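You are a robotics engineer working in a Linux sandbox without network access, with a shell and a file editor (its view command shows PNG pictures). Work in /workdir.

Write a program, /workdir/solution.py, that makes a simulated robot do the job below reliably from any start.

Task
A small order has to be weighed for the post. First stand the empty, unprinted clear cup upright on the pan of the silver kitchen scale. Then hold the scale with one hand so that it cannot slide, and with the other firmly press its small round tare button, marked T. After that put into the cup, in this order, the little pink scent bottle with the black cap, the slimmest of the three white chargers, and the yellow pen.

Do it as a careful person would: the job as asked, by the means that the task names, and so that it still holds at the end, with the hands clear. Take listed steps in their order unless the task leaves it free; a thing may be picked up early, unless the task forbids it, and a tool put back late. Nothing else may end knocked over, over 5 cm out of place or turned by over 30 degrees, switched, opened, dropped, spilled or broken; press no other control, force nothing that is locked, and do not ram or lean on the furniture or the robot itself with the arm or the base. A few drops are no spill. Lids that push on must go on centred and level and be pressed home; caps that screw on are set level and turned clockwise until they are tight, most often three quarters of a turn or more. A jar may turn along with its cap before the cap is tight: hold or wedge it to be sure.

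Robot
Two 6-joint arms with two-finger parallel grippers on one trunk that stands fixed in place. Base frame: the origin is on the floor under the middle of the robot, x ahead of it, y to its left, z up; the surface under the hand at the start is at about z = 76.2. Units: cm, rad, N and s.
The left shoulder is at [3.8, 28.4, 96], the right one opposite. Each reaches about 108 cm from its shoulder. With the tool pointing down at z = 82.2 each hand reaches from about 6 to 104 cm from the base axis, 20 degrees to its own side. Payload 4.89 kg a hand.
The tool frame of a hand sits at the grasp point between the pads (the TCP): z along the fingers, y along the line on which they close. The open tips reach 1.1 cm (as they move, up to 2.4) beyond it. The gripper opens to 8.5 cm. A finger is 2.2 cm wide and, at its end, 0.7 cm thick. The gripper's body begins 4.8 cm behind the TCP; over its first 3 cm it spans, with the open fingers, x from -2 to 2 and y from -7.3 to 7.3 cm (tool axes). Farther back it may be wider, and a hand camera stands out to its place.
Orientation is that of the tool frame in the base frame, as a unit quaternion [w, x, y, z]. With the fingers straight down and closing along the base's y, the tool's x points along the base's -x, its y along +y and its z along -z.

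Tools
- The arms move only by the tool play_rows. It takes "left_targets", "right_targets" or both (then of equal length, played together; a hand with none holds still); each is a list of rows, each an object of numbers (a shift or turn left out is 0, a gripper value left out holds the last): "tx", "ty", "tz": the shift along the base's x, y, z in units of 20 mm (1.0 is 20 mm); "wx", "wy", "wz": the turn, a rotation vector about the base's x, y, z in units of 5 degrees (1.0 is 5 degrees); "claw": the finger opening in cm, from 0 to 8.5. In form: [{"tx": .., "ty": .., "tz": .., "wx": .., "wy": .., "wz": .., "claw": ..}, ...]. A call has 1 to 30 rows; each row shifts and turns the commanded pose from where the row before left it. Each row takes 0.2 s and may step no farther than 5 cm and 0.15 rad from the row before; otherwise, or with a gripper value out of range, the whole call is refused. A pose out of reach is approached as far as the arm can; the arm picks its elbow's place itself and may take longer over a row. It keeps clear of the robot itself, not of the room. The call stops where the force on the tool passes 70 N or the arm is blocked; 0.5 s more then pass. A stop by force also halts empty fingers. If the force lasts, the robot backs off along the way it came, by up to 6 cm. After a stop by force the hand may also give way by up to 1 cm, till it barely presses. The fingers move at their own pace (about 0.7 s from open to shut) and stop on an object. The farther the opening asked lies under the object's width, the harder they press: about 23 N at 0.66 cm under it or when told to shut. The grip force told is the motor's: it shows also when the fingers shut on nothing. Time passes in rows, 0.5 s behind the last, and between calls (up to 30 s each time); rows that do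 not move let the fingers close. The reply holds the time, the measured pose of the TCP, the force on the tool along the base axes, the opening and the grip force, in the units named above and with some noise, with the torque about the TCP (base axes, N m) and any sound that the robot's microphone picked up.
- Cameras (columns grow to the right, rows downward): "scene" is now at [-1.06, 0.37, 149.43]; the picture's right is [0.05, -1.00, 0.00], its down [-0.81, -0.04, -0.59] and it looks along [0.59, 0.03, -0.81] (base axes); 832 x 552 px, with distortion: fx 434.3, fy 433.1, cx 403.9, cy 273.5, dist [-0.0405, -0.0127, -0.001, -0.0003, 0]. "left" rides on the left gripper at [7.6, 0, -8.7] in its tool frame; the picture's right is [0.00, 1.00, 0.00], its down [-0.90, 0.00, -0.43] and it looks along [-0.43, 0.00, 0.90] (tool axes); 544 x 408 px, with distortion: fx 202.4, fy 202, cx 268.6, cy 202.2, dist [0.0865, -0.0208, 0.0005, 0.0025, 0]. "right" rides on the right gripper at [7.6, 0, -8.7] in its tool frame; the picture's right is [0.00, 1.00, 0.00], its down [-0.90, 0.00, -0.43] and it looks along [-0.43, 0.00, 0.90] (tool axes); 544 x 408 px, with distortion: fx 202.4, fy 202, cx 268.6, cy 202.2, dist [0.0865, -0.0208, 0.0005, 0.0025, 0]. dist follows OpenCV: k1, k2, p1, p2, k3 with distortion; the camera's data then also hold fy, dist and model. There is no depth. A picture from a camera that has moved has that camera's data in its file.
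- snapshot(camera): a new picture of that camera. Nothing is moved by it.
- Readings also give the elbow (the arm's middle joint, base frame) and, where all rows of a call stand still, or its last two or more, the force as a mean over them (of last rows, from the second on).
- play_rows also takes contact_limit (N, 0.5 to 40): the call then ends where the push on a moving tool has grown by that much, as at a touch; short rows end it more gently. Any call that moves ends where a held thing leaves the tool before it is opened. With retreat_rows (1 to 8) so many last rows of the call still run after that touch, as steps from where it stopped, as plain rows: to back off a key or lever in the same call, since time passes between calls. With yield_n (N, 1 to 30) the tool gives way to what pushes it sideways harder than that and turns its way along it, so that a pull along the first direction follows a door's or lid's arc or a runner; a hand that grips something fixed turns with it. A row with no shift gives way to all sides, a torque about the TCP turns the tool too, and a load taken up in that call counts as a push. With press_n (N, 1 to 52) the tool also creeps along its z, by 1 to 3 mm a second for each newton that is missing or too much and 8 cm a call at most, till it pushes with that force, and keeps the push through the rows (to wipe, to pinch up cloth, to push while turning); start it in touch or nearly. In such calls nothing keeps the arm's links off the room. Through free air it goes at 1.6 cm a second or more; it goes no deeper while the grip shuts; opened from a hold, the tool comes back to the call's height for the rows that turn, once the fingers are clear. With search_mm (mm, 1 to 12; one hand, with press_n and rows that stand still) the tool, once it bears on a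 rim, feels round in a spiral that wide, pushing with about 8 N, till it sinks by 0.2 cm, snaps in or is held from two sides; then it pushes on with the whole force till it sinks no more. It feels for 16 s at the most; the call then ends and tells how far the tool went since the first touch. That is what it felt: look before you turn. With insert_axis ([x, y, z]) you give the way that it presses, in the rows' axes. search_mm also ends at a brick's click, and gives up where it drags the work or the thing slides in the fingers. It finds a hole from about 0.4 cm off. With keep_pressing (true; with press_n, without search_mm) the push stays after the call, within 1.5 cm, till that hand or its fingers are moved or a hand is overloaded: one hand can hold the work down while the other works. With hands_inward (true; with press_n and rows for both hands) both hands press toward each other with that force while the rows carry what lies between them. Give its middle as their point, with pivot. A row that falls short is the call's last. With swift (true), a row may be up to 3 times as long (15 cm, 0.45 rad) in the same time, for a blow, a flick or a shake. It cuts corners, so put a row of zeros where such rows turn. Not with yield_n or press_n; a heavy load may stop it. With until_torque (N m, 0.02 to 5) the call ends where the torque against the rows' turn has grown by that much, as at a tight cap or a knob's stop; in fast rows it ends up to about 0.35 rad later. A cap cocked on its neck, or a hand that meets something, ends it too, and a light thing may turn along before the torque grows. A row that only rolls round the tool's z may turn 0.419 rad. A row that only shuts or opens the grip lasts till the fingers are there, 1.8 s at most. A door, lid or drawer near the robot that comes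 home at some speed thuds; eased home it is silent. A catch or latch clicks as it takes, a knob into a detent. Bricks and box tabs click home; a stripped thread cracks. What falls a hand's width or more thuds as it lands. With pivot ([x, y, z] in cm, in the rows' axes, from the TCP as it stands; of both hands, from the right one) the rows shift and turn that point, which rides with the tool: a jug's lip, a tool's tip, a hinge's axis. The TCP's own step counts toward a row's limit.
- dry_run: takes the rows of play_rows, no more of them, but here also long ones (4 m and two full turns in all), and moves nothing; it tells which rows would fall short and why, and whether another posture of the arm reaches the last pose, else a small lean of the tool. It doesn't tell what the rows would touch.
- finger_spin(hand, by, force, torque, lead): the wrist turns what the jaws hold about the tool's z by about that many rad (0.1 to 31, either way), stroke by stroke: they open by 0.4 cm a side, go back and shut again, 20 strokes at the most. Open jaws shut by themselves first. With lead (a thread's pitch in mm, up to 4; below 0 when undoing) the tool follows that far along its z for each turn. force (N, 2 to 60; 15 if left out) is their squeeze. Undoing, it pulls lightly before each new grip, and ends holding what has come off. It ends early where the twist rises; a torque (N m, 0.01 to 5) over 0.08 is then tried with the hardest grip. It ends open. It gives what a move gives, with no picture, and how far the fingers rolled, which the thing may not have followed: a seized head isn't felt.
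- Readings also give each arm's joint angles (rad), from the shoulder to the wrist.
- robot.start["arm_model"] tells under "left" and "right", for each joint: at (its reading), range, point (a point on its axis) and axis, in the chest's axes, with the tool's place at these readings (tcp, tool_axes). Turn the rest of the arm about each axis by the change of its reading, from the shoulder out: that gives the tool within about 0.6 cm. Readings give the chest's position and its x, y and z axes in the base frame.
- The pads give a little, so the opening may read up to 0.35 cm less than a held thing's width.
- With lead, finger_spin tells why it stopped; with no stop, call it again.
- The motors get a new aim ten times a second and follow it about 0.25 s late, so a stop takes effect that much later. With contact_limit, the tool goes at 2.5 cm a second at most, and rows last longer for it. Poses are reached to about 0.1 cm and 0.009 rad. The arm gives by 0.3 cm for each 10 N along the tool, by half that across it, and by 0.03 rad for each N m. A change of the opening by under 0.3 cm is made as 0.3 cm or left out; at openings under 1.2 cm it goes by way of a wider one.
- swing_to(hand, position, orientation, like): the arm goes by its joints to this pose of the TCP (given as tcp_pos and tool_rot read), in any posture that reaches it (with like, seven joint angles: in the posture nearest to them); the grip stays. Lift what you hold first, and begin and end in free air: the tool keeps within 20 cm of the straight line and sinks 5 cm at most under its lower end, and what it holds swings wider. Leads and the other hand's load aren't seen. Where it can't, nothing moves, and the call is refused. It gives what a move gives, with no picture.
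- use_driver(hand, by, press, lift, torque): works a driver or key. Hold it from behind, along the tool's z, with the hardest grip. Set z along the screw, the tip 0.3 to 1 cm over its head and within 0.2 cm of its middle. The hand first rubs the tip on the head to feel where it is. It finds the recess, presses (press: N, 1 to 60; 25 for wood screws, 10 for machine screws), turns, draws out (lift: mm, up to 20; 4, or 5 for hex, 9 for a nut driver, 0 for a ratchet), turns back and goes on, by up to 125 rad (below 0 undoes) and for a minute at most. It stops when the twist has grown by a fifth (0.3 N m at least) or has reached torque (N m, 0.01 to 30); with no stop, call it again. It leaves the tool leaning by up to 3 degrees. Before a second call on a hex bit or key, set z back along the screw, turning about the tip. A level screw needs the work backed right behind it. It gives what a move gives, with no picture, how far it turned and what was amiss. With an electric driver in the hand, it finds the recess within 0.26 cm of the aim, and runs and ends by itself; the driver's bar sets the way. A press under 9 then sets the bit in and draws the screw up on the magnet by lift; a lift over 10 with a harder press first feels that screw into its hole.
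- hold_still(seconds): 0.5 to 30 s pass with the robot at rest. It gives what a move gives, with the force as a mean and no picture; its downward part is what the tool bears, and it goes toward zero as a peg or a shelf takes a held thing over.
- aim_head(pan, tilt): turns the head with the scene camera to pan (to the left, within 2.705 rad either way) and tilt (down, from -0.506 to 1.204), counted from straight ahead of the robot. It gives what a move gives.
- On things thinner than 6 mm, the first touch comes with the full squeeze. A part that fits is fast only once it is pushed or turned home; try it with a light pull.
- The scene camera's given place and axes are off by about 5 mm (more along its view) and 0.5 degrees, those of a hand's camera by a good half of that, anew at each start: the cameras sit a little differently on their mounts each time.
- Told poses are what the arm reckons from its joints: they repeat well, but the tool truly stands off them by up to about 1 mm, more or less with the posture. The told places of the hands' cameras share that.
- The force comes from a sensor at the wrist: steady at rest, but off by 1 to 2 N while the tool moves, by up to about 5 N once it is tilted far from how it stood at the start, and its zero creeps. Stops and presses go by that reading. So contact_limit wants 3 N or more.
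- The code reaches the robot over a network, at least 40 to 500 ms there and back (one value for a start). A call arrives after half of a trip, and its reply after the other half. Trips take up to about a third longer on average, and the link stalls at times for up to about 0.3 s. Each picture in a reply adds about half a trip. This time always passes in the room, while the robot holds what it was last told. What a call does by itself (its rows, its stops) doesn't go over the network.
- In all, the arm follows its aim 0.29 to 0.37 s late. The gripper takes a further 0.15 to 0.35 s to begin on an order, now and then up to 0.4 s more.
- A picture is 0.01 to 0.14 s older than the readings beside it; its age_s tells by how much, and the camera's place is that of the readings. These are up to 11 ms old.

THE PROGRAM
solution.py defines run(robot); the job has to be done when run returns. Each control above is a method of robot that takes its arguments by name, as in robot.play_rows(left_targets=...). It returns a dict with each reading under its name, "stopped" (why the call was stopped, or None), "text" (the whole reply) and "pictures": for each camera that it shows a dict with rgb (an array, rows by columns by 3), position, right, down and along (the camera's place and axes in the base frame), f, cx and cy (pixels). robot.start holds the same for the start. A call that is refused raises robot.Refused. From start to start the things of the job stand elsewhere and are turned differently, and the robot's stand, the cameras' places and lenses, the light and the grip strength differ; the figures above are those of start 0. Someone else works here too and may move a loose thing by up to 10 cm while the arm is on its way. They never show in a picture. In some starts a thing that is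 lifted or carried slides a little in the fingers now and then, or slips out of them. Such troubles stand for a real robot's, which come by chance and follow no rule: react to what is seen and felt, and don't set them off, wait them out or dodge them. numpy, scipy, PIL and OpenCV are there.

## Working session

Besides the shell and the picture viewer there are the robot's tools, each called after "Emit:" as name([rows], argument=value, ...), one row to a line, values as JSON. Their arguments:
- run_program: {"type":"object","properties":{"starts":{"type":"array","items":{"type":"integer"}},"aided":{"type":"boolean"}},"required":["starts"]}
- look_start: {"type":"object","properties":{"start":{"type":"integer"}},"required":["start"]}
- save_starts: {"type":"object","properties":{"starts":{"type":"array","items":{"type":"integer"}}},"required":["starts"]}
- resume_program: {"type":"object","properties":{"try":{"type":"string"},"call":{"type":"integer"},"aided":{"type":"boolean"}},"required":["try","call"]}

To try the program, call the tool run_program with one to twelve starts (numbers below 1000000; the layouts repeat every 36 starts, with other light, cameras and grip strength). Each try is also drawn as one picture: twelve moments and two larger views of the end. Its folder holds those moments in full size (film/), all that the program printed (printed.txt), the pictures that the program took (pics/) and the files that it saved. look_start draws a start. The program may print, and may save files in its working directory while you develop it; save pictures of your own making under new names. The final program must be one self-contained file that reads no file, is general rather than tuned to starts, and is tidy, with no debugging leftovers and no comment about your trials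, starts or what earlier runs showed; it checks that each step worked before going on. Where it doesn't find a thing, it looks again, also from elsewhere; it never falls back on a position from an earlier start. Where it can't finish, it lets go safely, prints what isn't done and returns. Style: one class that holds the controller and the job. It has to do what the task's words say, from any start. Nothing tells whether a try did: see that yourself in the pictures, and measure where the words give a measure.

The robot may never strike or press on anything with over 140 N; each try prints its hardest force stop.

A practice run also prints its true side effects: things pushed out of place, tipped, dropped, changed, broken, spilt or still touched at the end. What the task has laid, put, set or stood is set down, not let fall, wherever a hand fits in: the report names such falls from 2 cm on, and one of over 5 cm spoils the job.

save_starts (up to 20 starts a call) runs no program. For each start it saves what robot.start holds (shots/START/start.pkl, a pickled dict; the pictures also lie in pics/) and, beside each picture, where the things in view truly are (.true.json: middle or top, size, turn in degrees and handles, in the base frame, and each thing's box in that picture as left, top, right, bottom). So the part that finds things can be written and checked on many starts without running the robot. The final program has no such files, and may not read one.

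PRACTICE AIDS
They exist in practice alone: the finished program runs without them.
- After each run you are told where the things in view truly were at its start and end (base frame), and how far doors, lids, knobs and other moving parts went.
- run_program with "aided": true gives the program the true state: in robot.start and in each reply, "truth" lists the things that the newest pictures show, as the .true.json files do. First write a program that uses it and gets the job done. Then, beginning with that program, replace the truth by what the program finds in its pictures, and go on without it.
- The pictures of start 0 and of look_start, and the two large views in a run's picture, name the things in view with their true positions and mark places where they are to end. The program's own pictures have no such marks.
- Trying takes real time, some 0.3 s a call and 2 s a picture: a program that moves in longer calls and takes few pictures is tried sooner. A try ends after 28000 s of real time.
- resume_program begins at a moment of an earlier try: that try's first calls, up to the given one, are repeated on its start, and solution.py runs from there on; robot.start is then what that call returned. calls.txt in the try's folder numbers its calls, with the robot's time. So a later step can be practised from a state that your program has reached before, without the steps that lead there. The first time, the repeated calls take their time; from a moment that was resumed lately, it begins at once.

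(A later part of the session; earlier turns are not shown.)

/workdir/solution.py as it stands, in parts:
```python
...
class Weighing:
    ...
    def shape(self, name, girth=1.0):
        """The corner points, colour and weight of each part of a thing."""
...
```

View /tmp/s340.png

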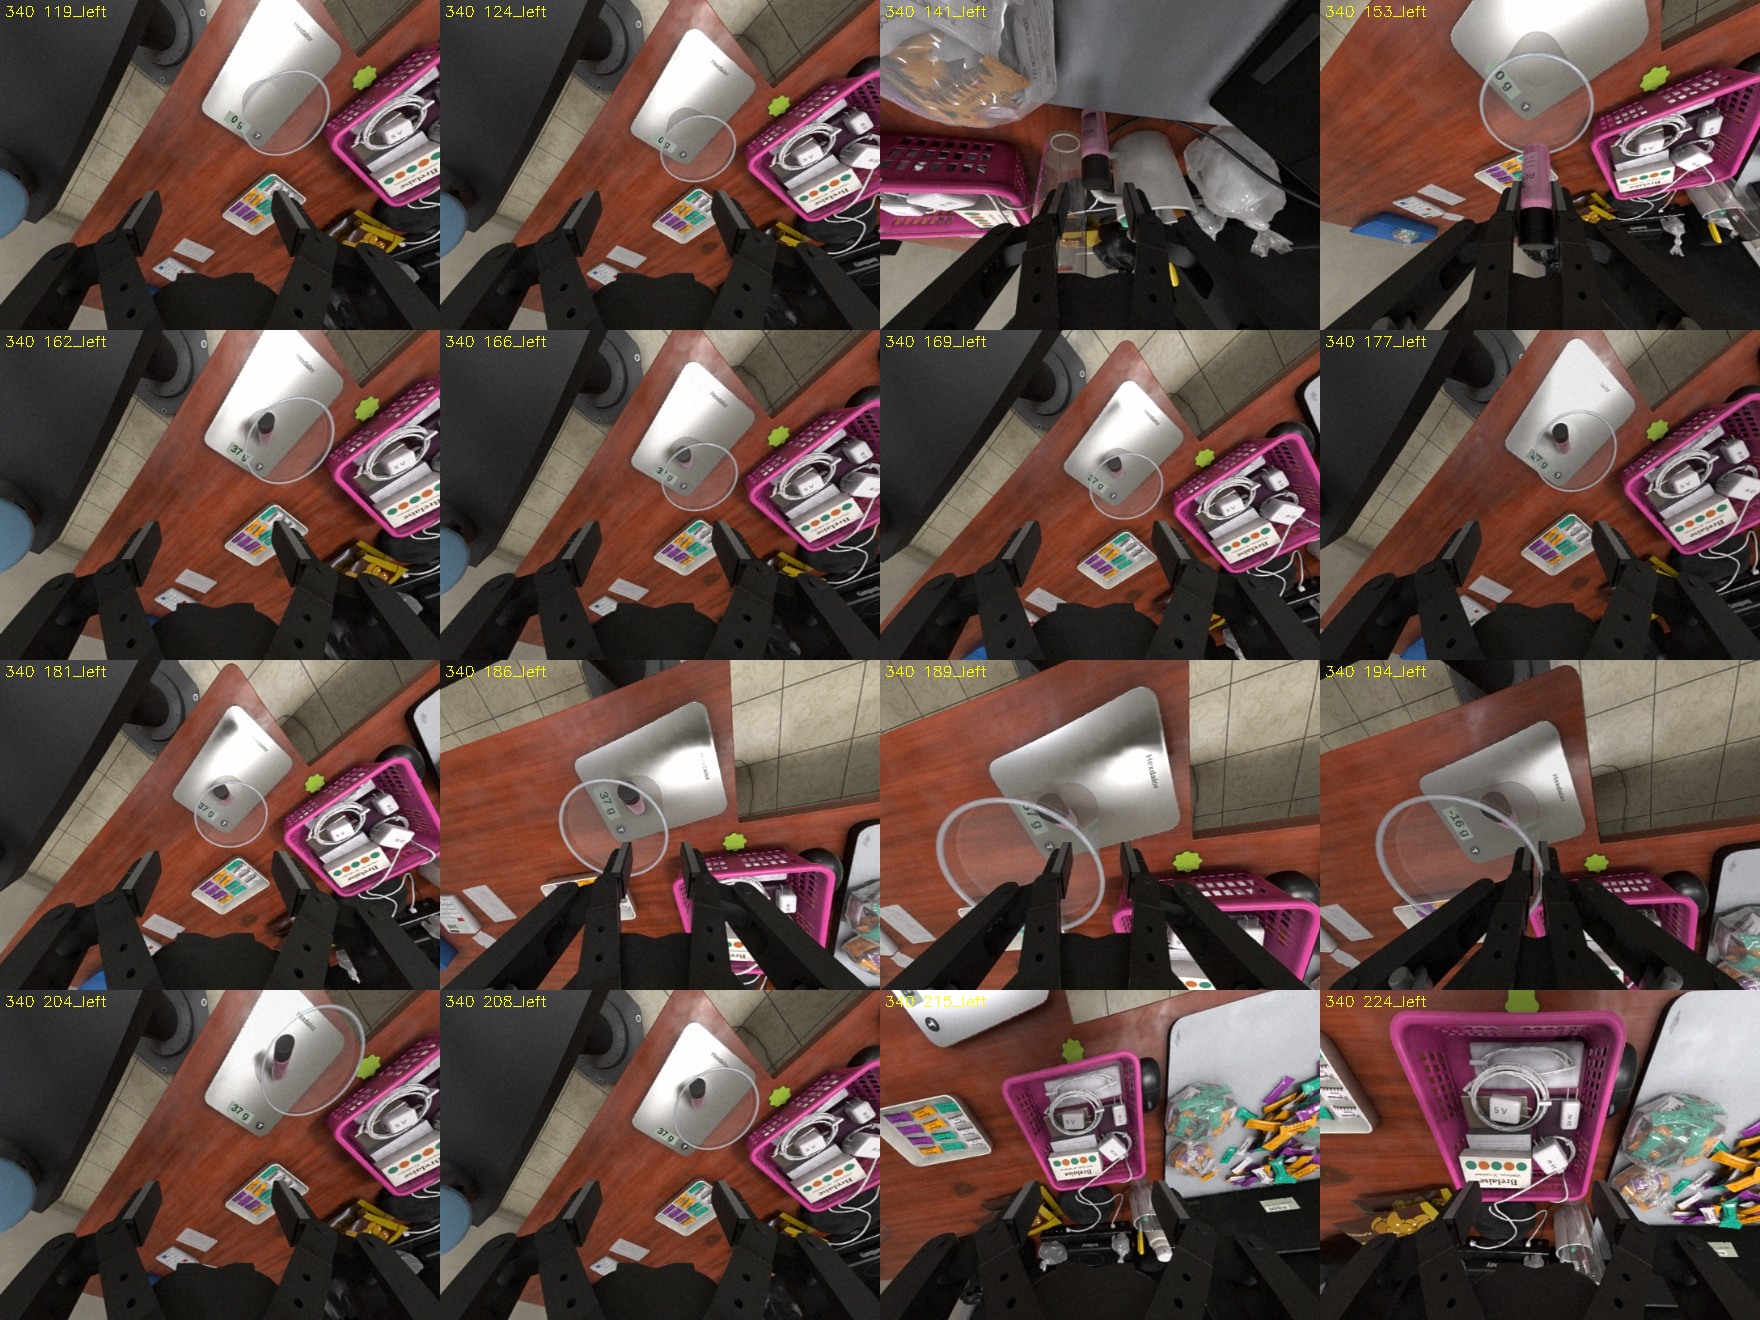

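View /tmp/s89.png

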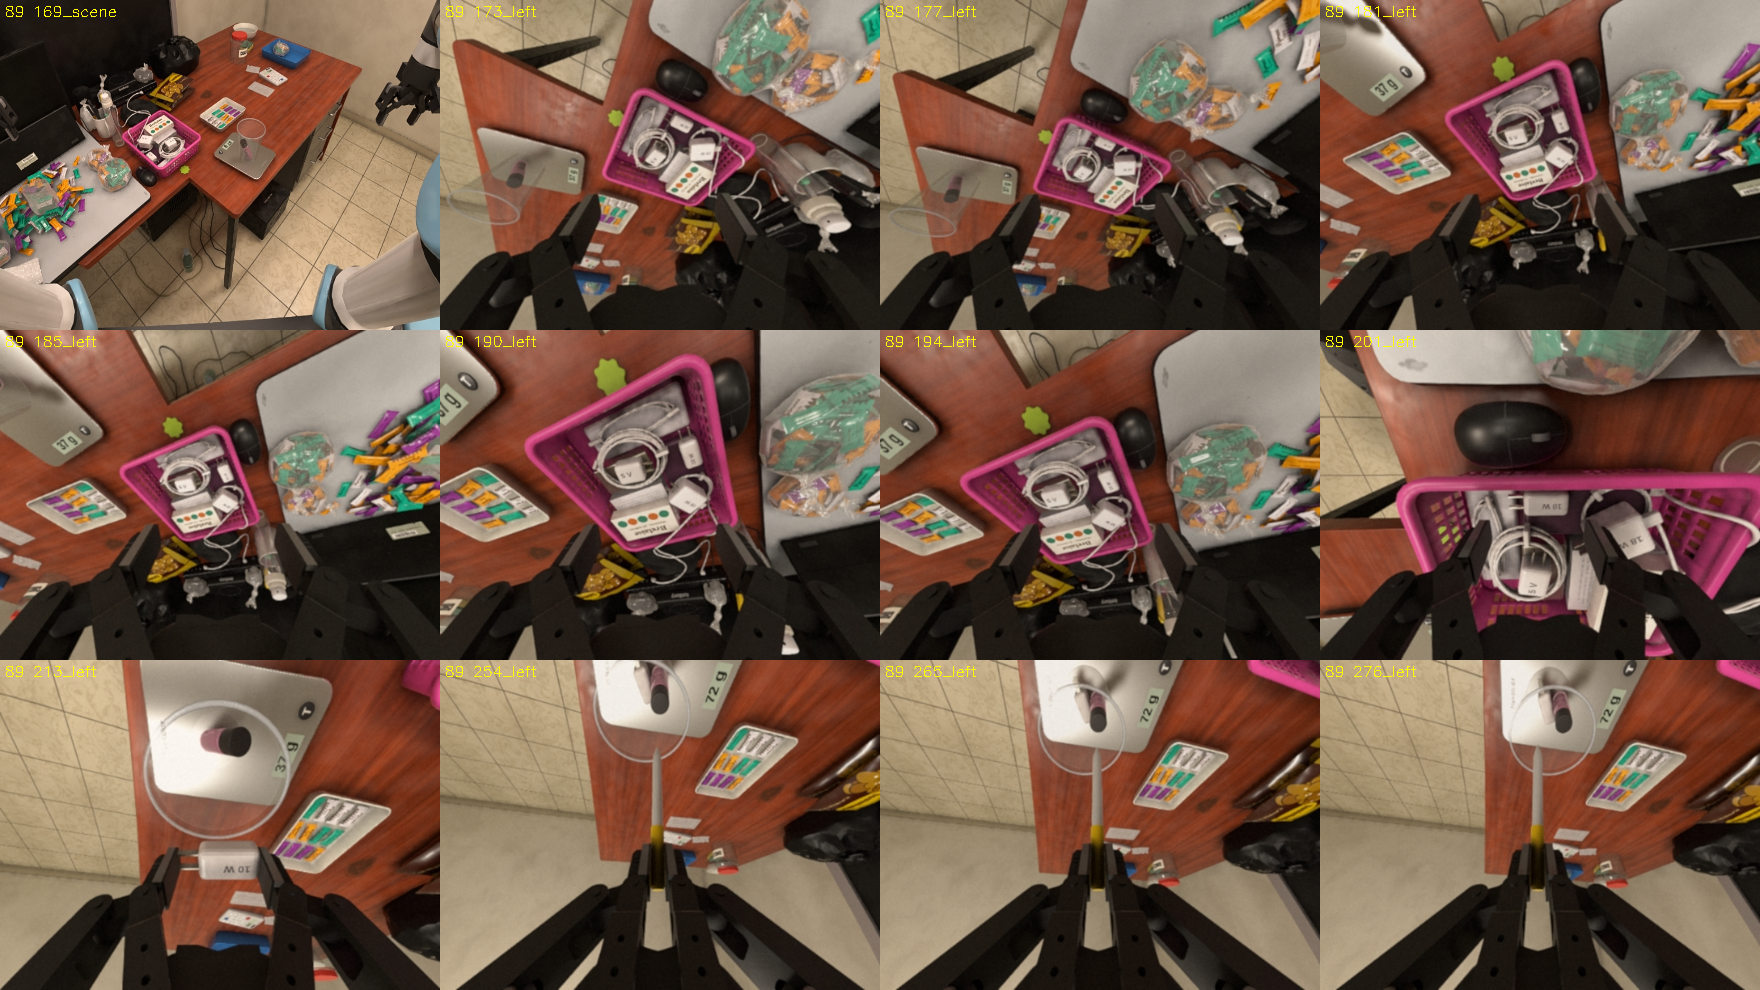

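```bash
cd /workdir; python - <<'E'
import cv2, numpy as np, glob
names='069_right 080_left 085_left 089_left 093_left 100_left 107_right 119_left'.split()
ims=[]
for n in names:
    im=cv2.imread(f'runs/051_start340/pics/{n}.png'); im=cv2.resize(im,(440,330))
    cv2.putText(im,n,(4,16),0,0.5,(0,255,255),1); ims.append(im)
for p in sorted(glob.glob('runs/051_start340/film/*.png'))[3:7]:
    im=cv2.imread(p); h,w=im.shape[:2]; im=cv2.resize(im[h//5:h*9//10, w//8:w*3//4],(440,330))
    cv2.putText(im,p.split('/')[-1],(4,16),0,0.5,(0,255,255),1); ims.append(im)
cv2.imwrite('/tmp/s340b.png',np.vstack([np.hstack(ims[i:i+4]) for i in range(0,12,4)]))
E
sed -n 60,105p runs/051_start340/calls.txt | tr '\n' '|'; echo; sed -n '/def press/,/def rod_grasps/p' solution.py
```

```text
60 94.9 s play_rows|61 96.6 s play_rows|62 97.9 s play_rows|63 102.2 s play_rows|64 102.3 s dry_run|65 106.6 s play_rows|66 106.7 s snapshot|67 108.7 s play_rows|68 108.8 s snapshot|69 110.0 s play_rows|70 110.1 s snapshot|71 114.3 s dry_run|72 115.4 s play_rows|73 115.5 s snapshot|74 116.6 s play_rows|75 116.8 s snapshot|76 117.9 s play_rows|77 118.0 s snapshot|78 125.8 s play_rows|79 127.4 s dry_run|80 131.8 s play_rows|81 133.5 s play_rows|82 133.6 s snapshot|83 135.5 s play_rows|84 137.3 s play_rows|85 139.6 s play_rows|86 145.1 s play_rows|87 146.8 s play_rows|88 146.9 s snapshot|89 148.7 s play_rows|90 150.7 s play_rows|91 153.0 s play_rows|92 154.9 s play_rows|93 160.4 s play_rows|94 163.1 s play_rows|95 166.6 s play_rows|96 166.8 s dry_run|97 171.1 s play_rows|98 171.2 s snapshot|99 173.2 s play_rows|100 173.3 s snapshot|101 174.5 s play_rows|102 174.6 s snapshot|103 182.7 s play_rows|104 182.8 s snapshot|105 188.5 s dry_run|
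    def press(self, touch, force, **options):
        """Come down on a place on the scale, and press on it."""
        self.move(touch.hand, touch.above, touch.axes, 0)
        self.move(touch.hand, self.touch_position(touch.place, touch.axes) + 8 * UP, step=2.0)
        if self.track(SCALE, self.look(touch.hand)) > 1.5:
            raise RuntimeError("the scale has moved")
        position = self.touch_position(touch.place, touch.axes)
        self.move(touch.hand, position + 1.5 * UP, step=2.0)
        if not 0.4 < self.feel(touch.hand, position - UP, step=0.4) < 1.5:
            raise RuntimeError("the scale was not felt where it was seen")
        self.play(touch.hand, [{}] * 8, press_n=force, insert_axis=[0, 0, -1], **options)

    def tare(self):
        """Hold the scale down with one hand, press the button with the other, and read the display."""
        views = self.inspect()
        if not self.cup_is_on_pan(3.5):
            self.stand_cup()
            views = self.inspect()
        if self.untared is None:
            self.untared = self.read_display(views)
        self.park(*SIDE)
        plan = self.plan_tare()
        holder, presser = plan.holder, plan.presser
        try:
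            self.press(holder, 14, keep_pressing=True)
            if self.state[holder.hand + "_wrist_force"][2] < 8:
                raise RuntimeError("the scale is not held down")
            self.press(presser, 22)
        finally:
            for touch in (presser, holder):
                self.rise(touch.hand, touch.above[2])
                self.move(touch.hand, *self.parking(touch.hand))
        self.reading = self.read_display(self.inspect())
        if np.median(self.text_lengths(self.reading)) > ONE_DIGIT or not self.differ(self.reading, self.untared):
            raise RuntimeError("the display does not show zero")

    # ---------------------------------------------------------------- the items

    def rod_grasps(self, name):
```

View /tmp/s340b.png

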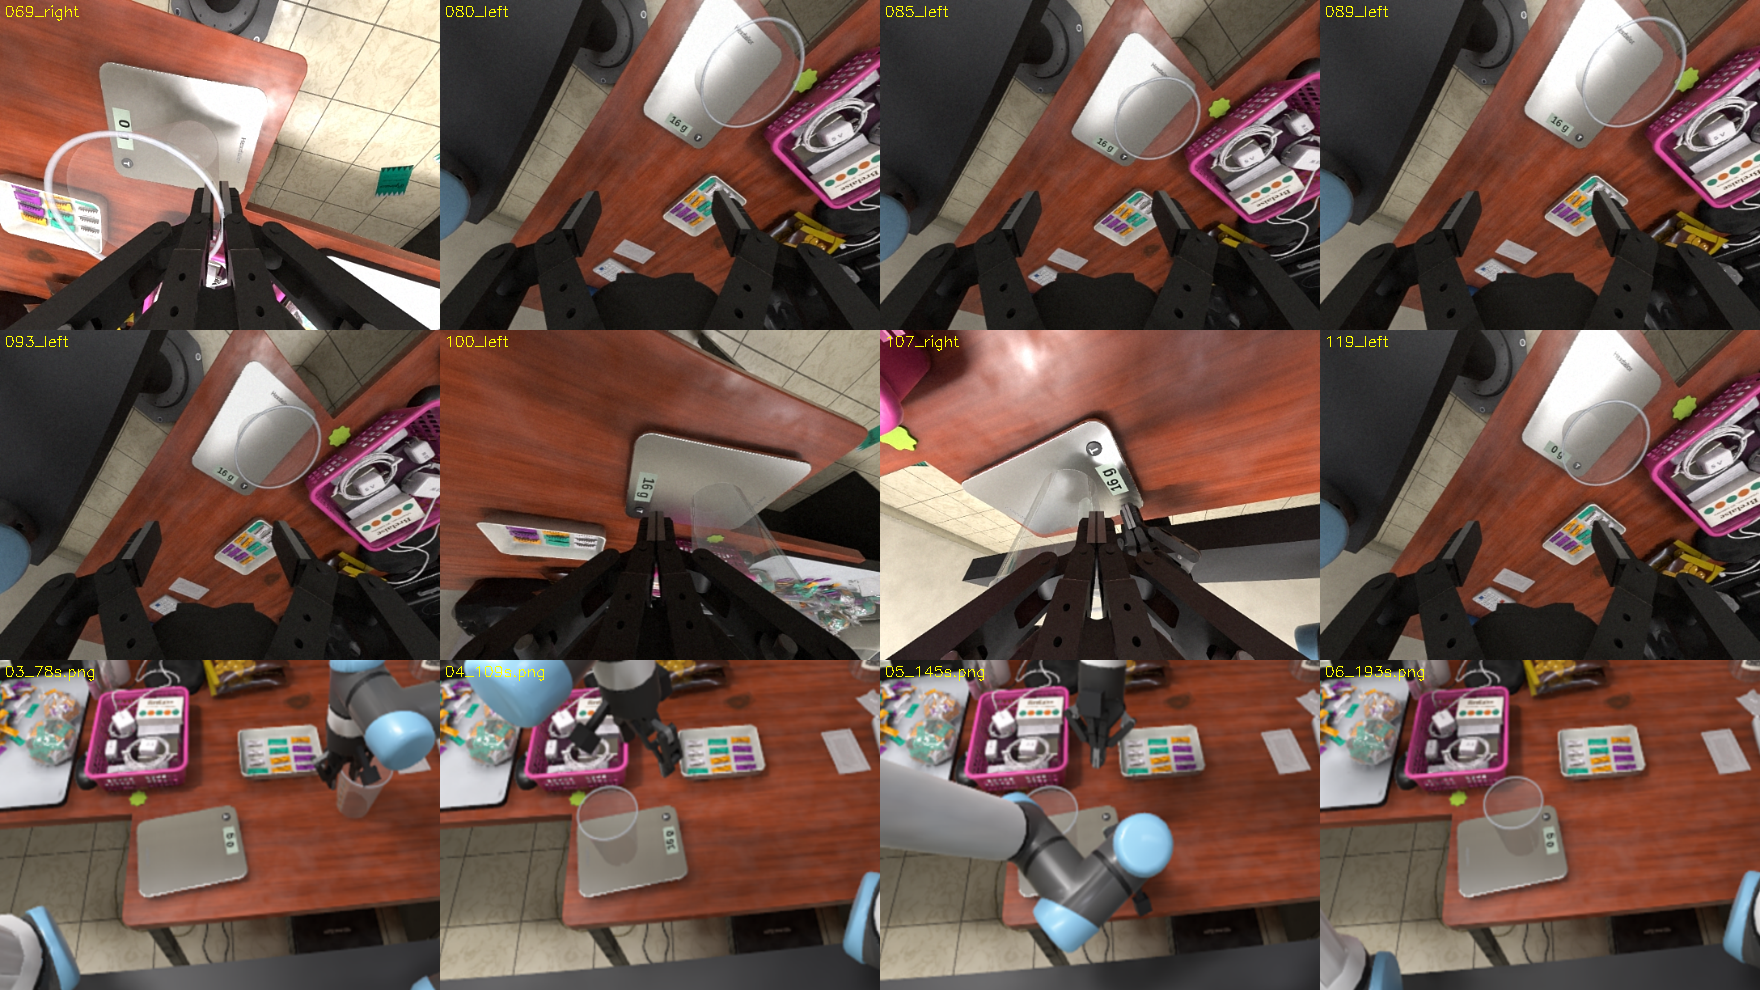

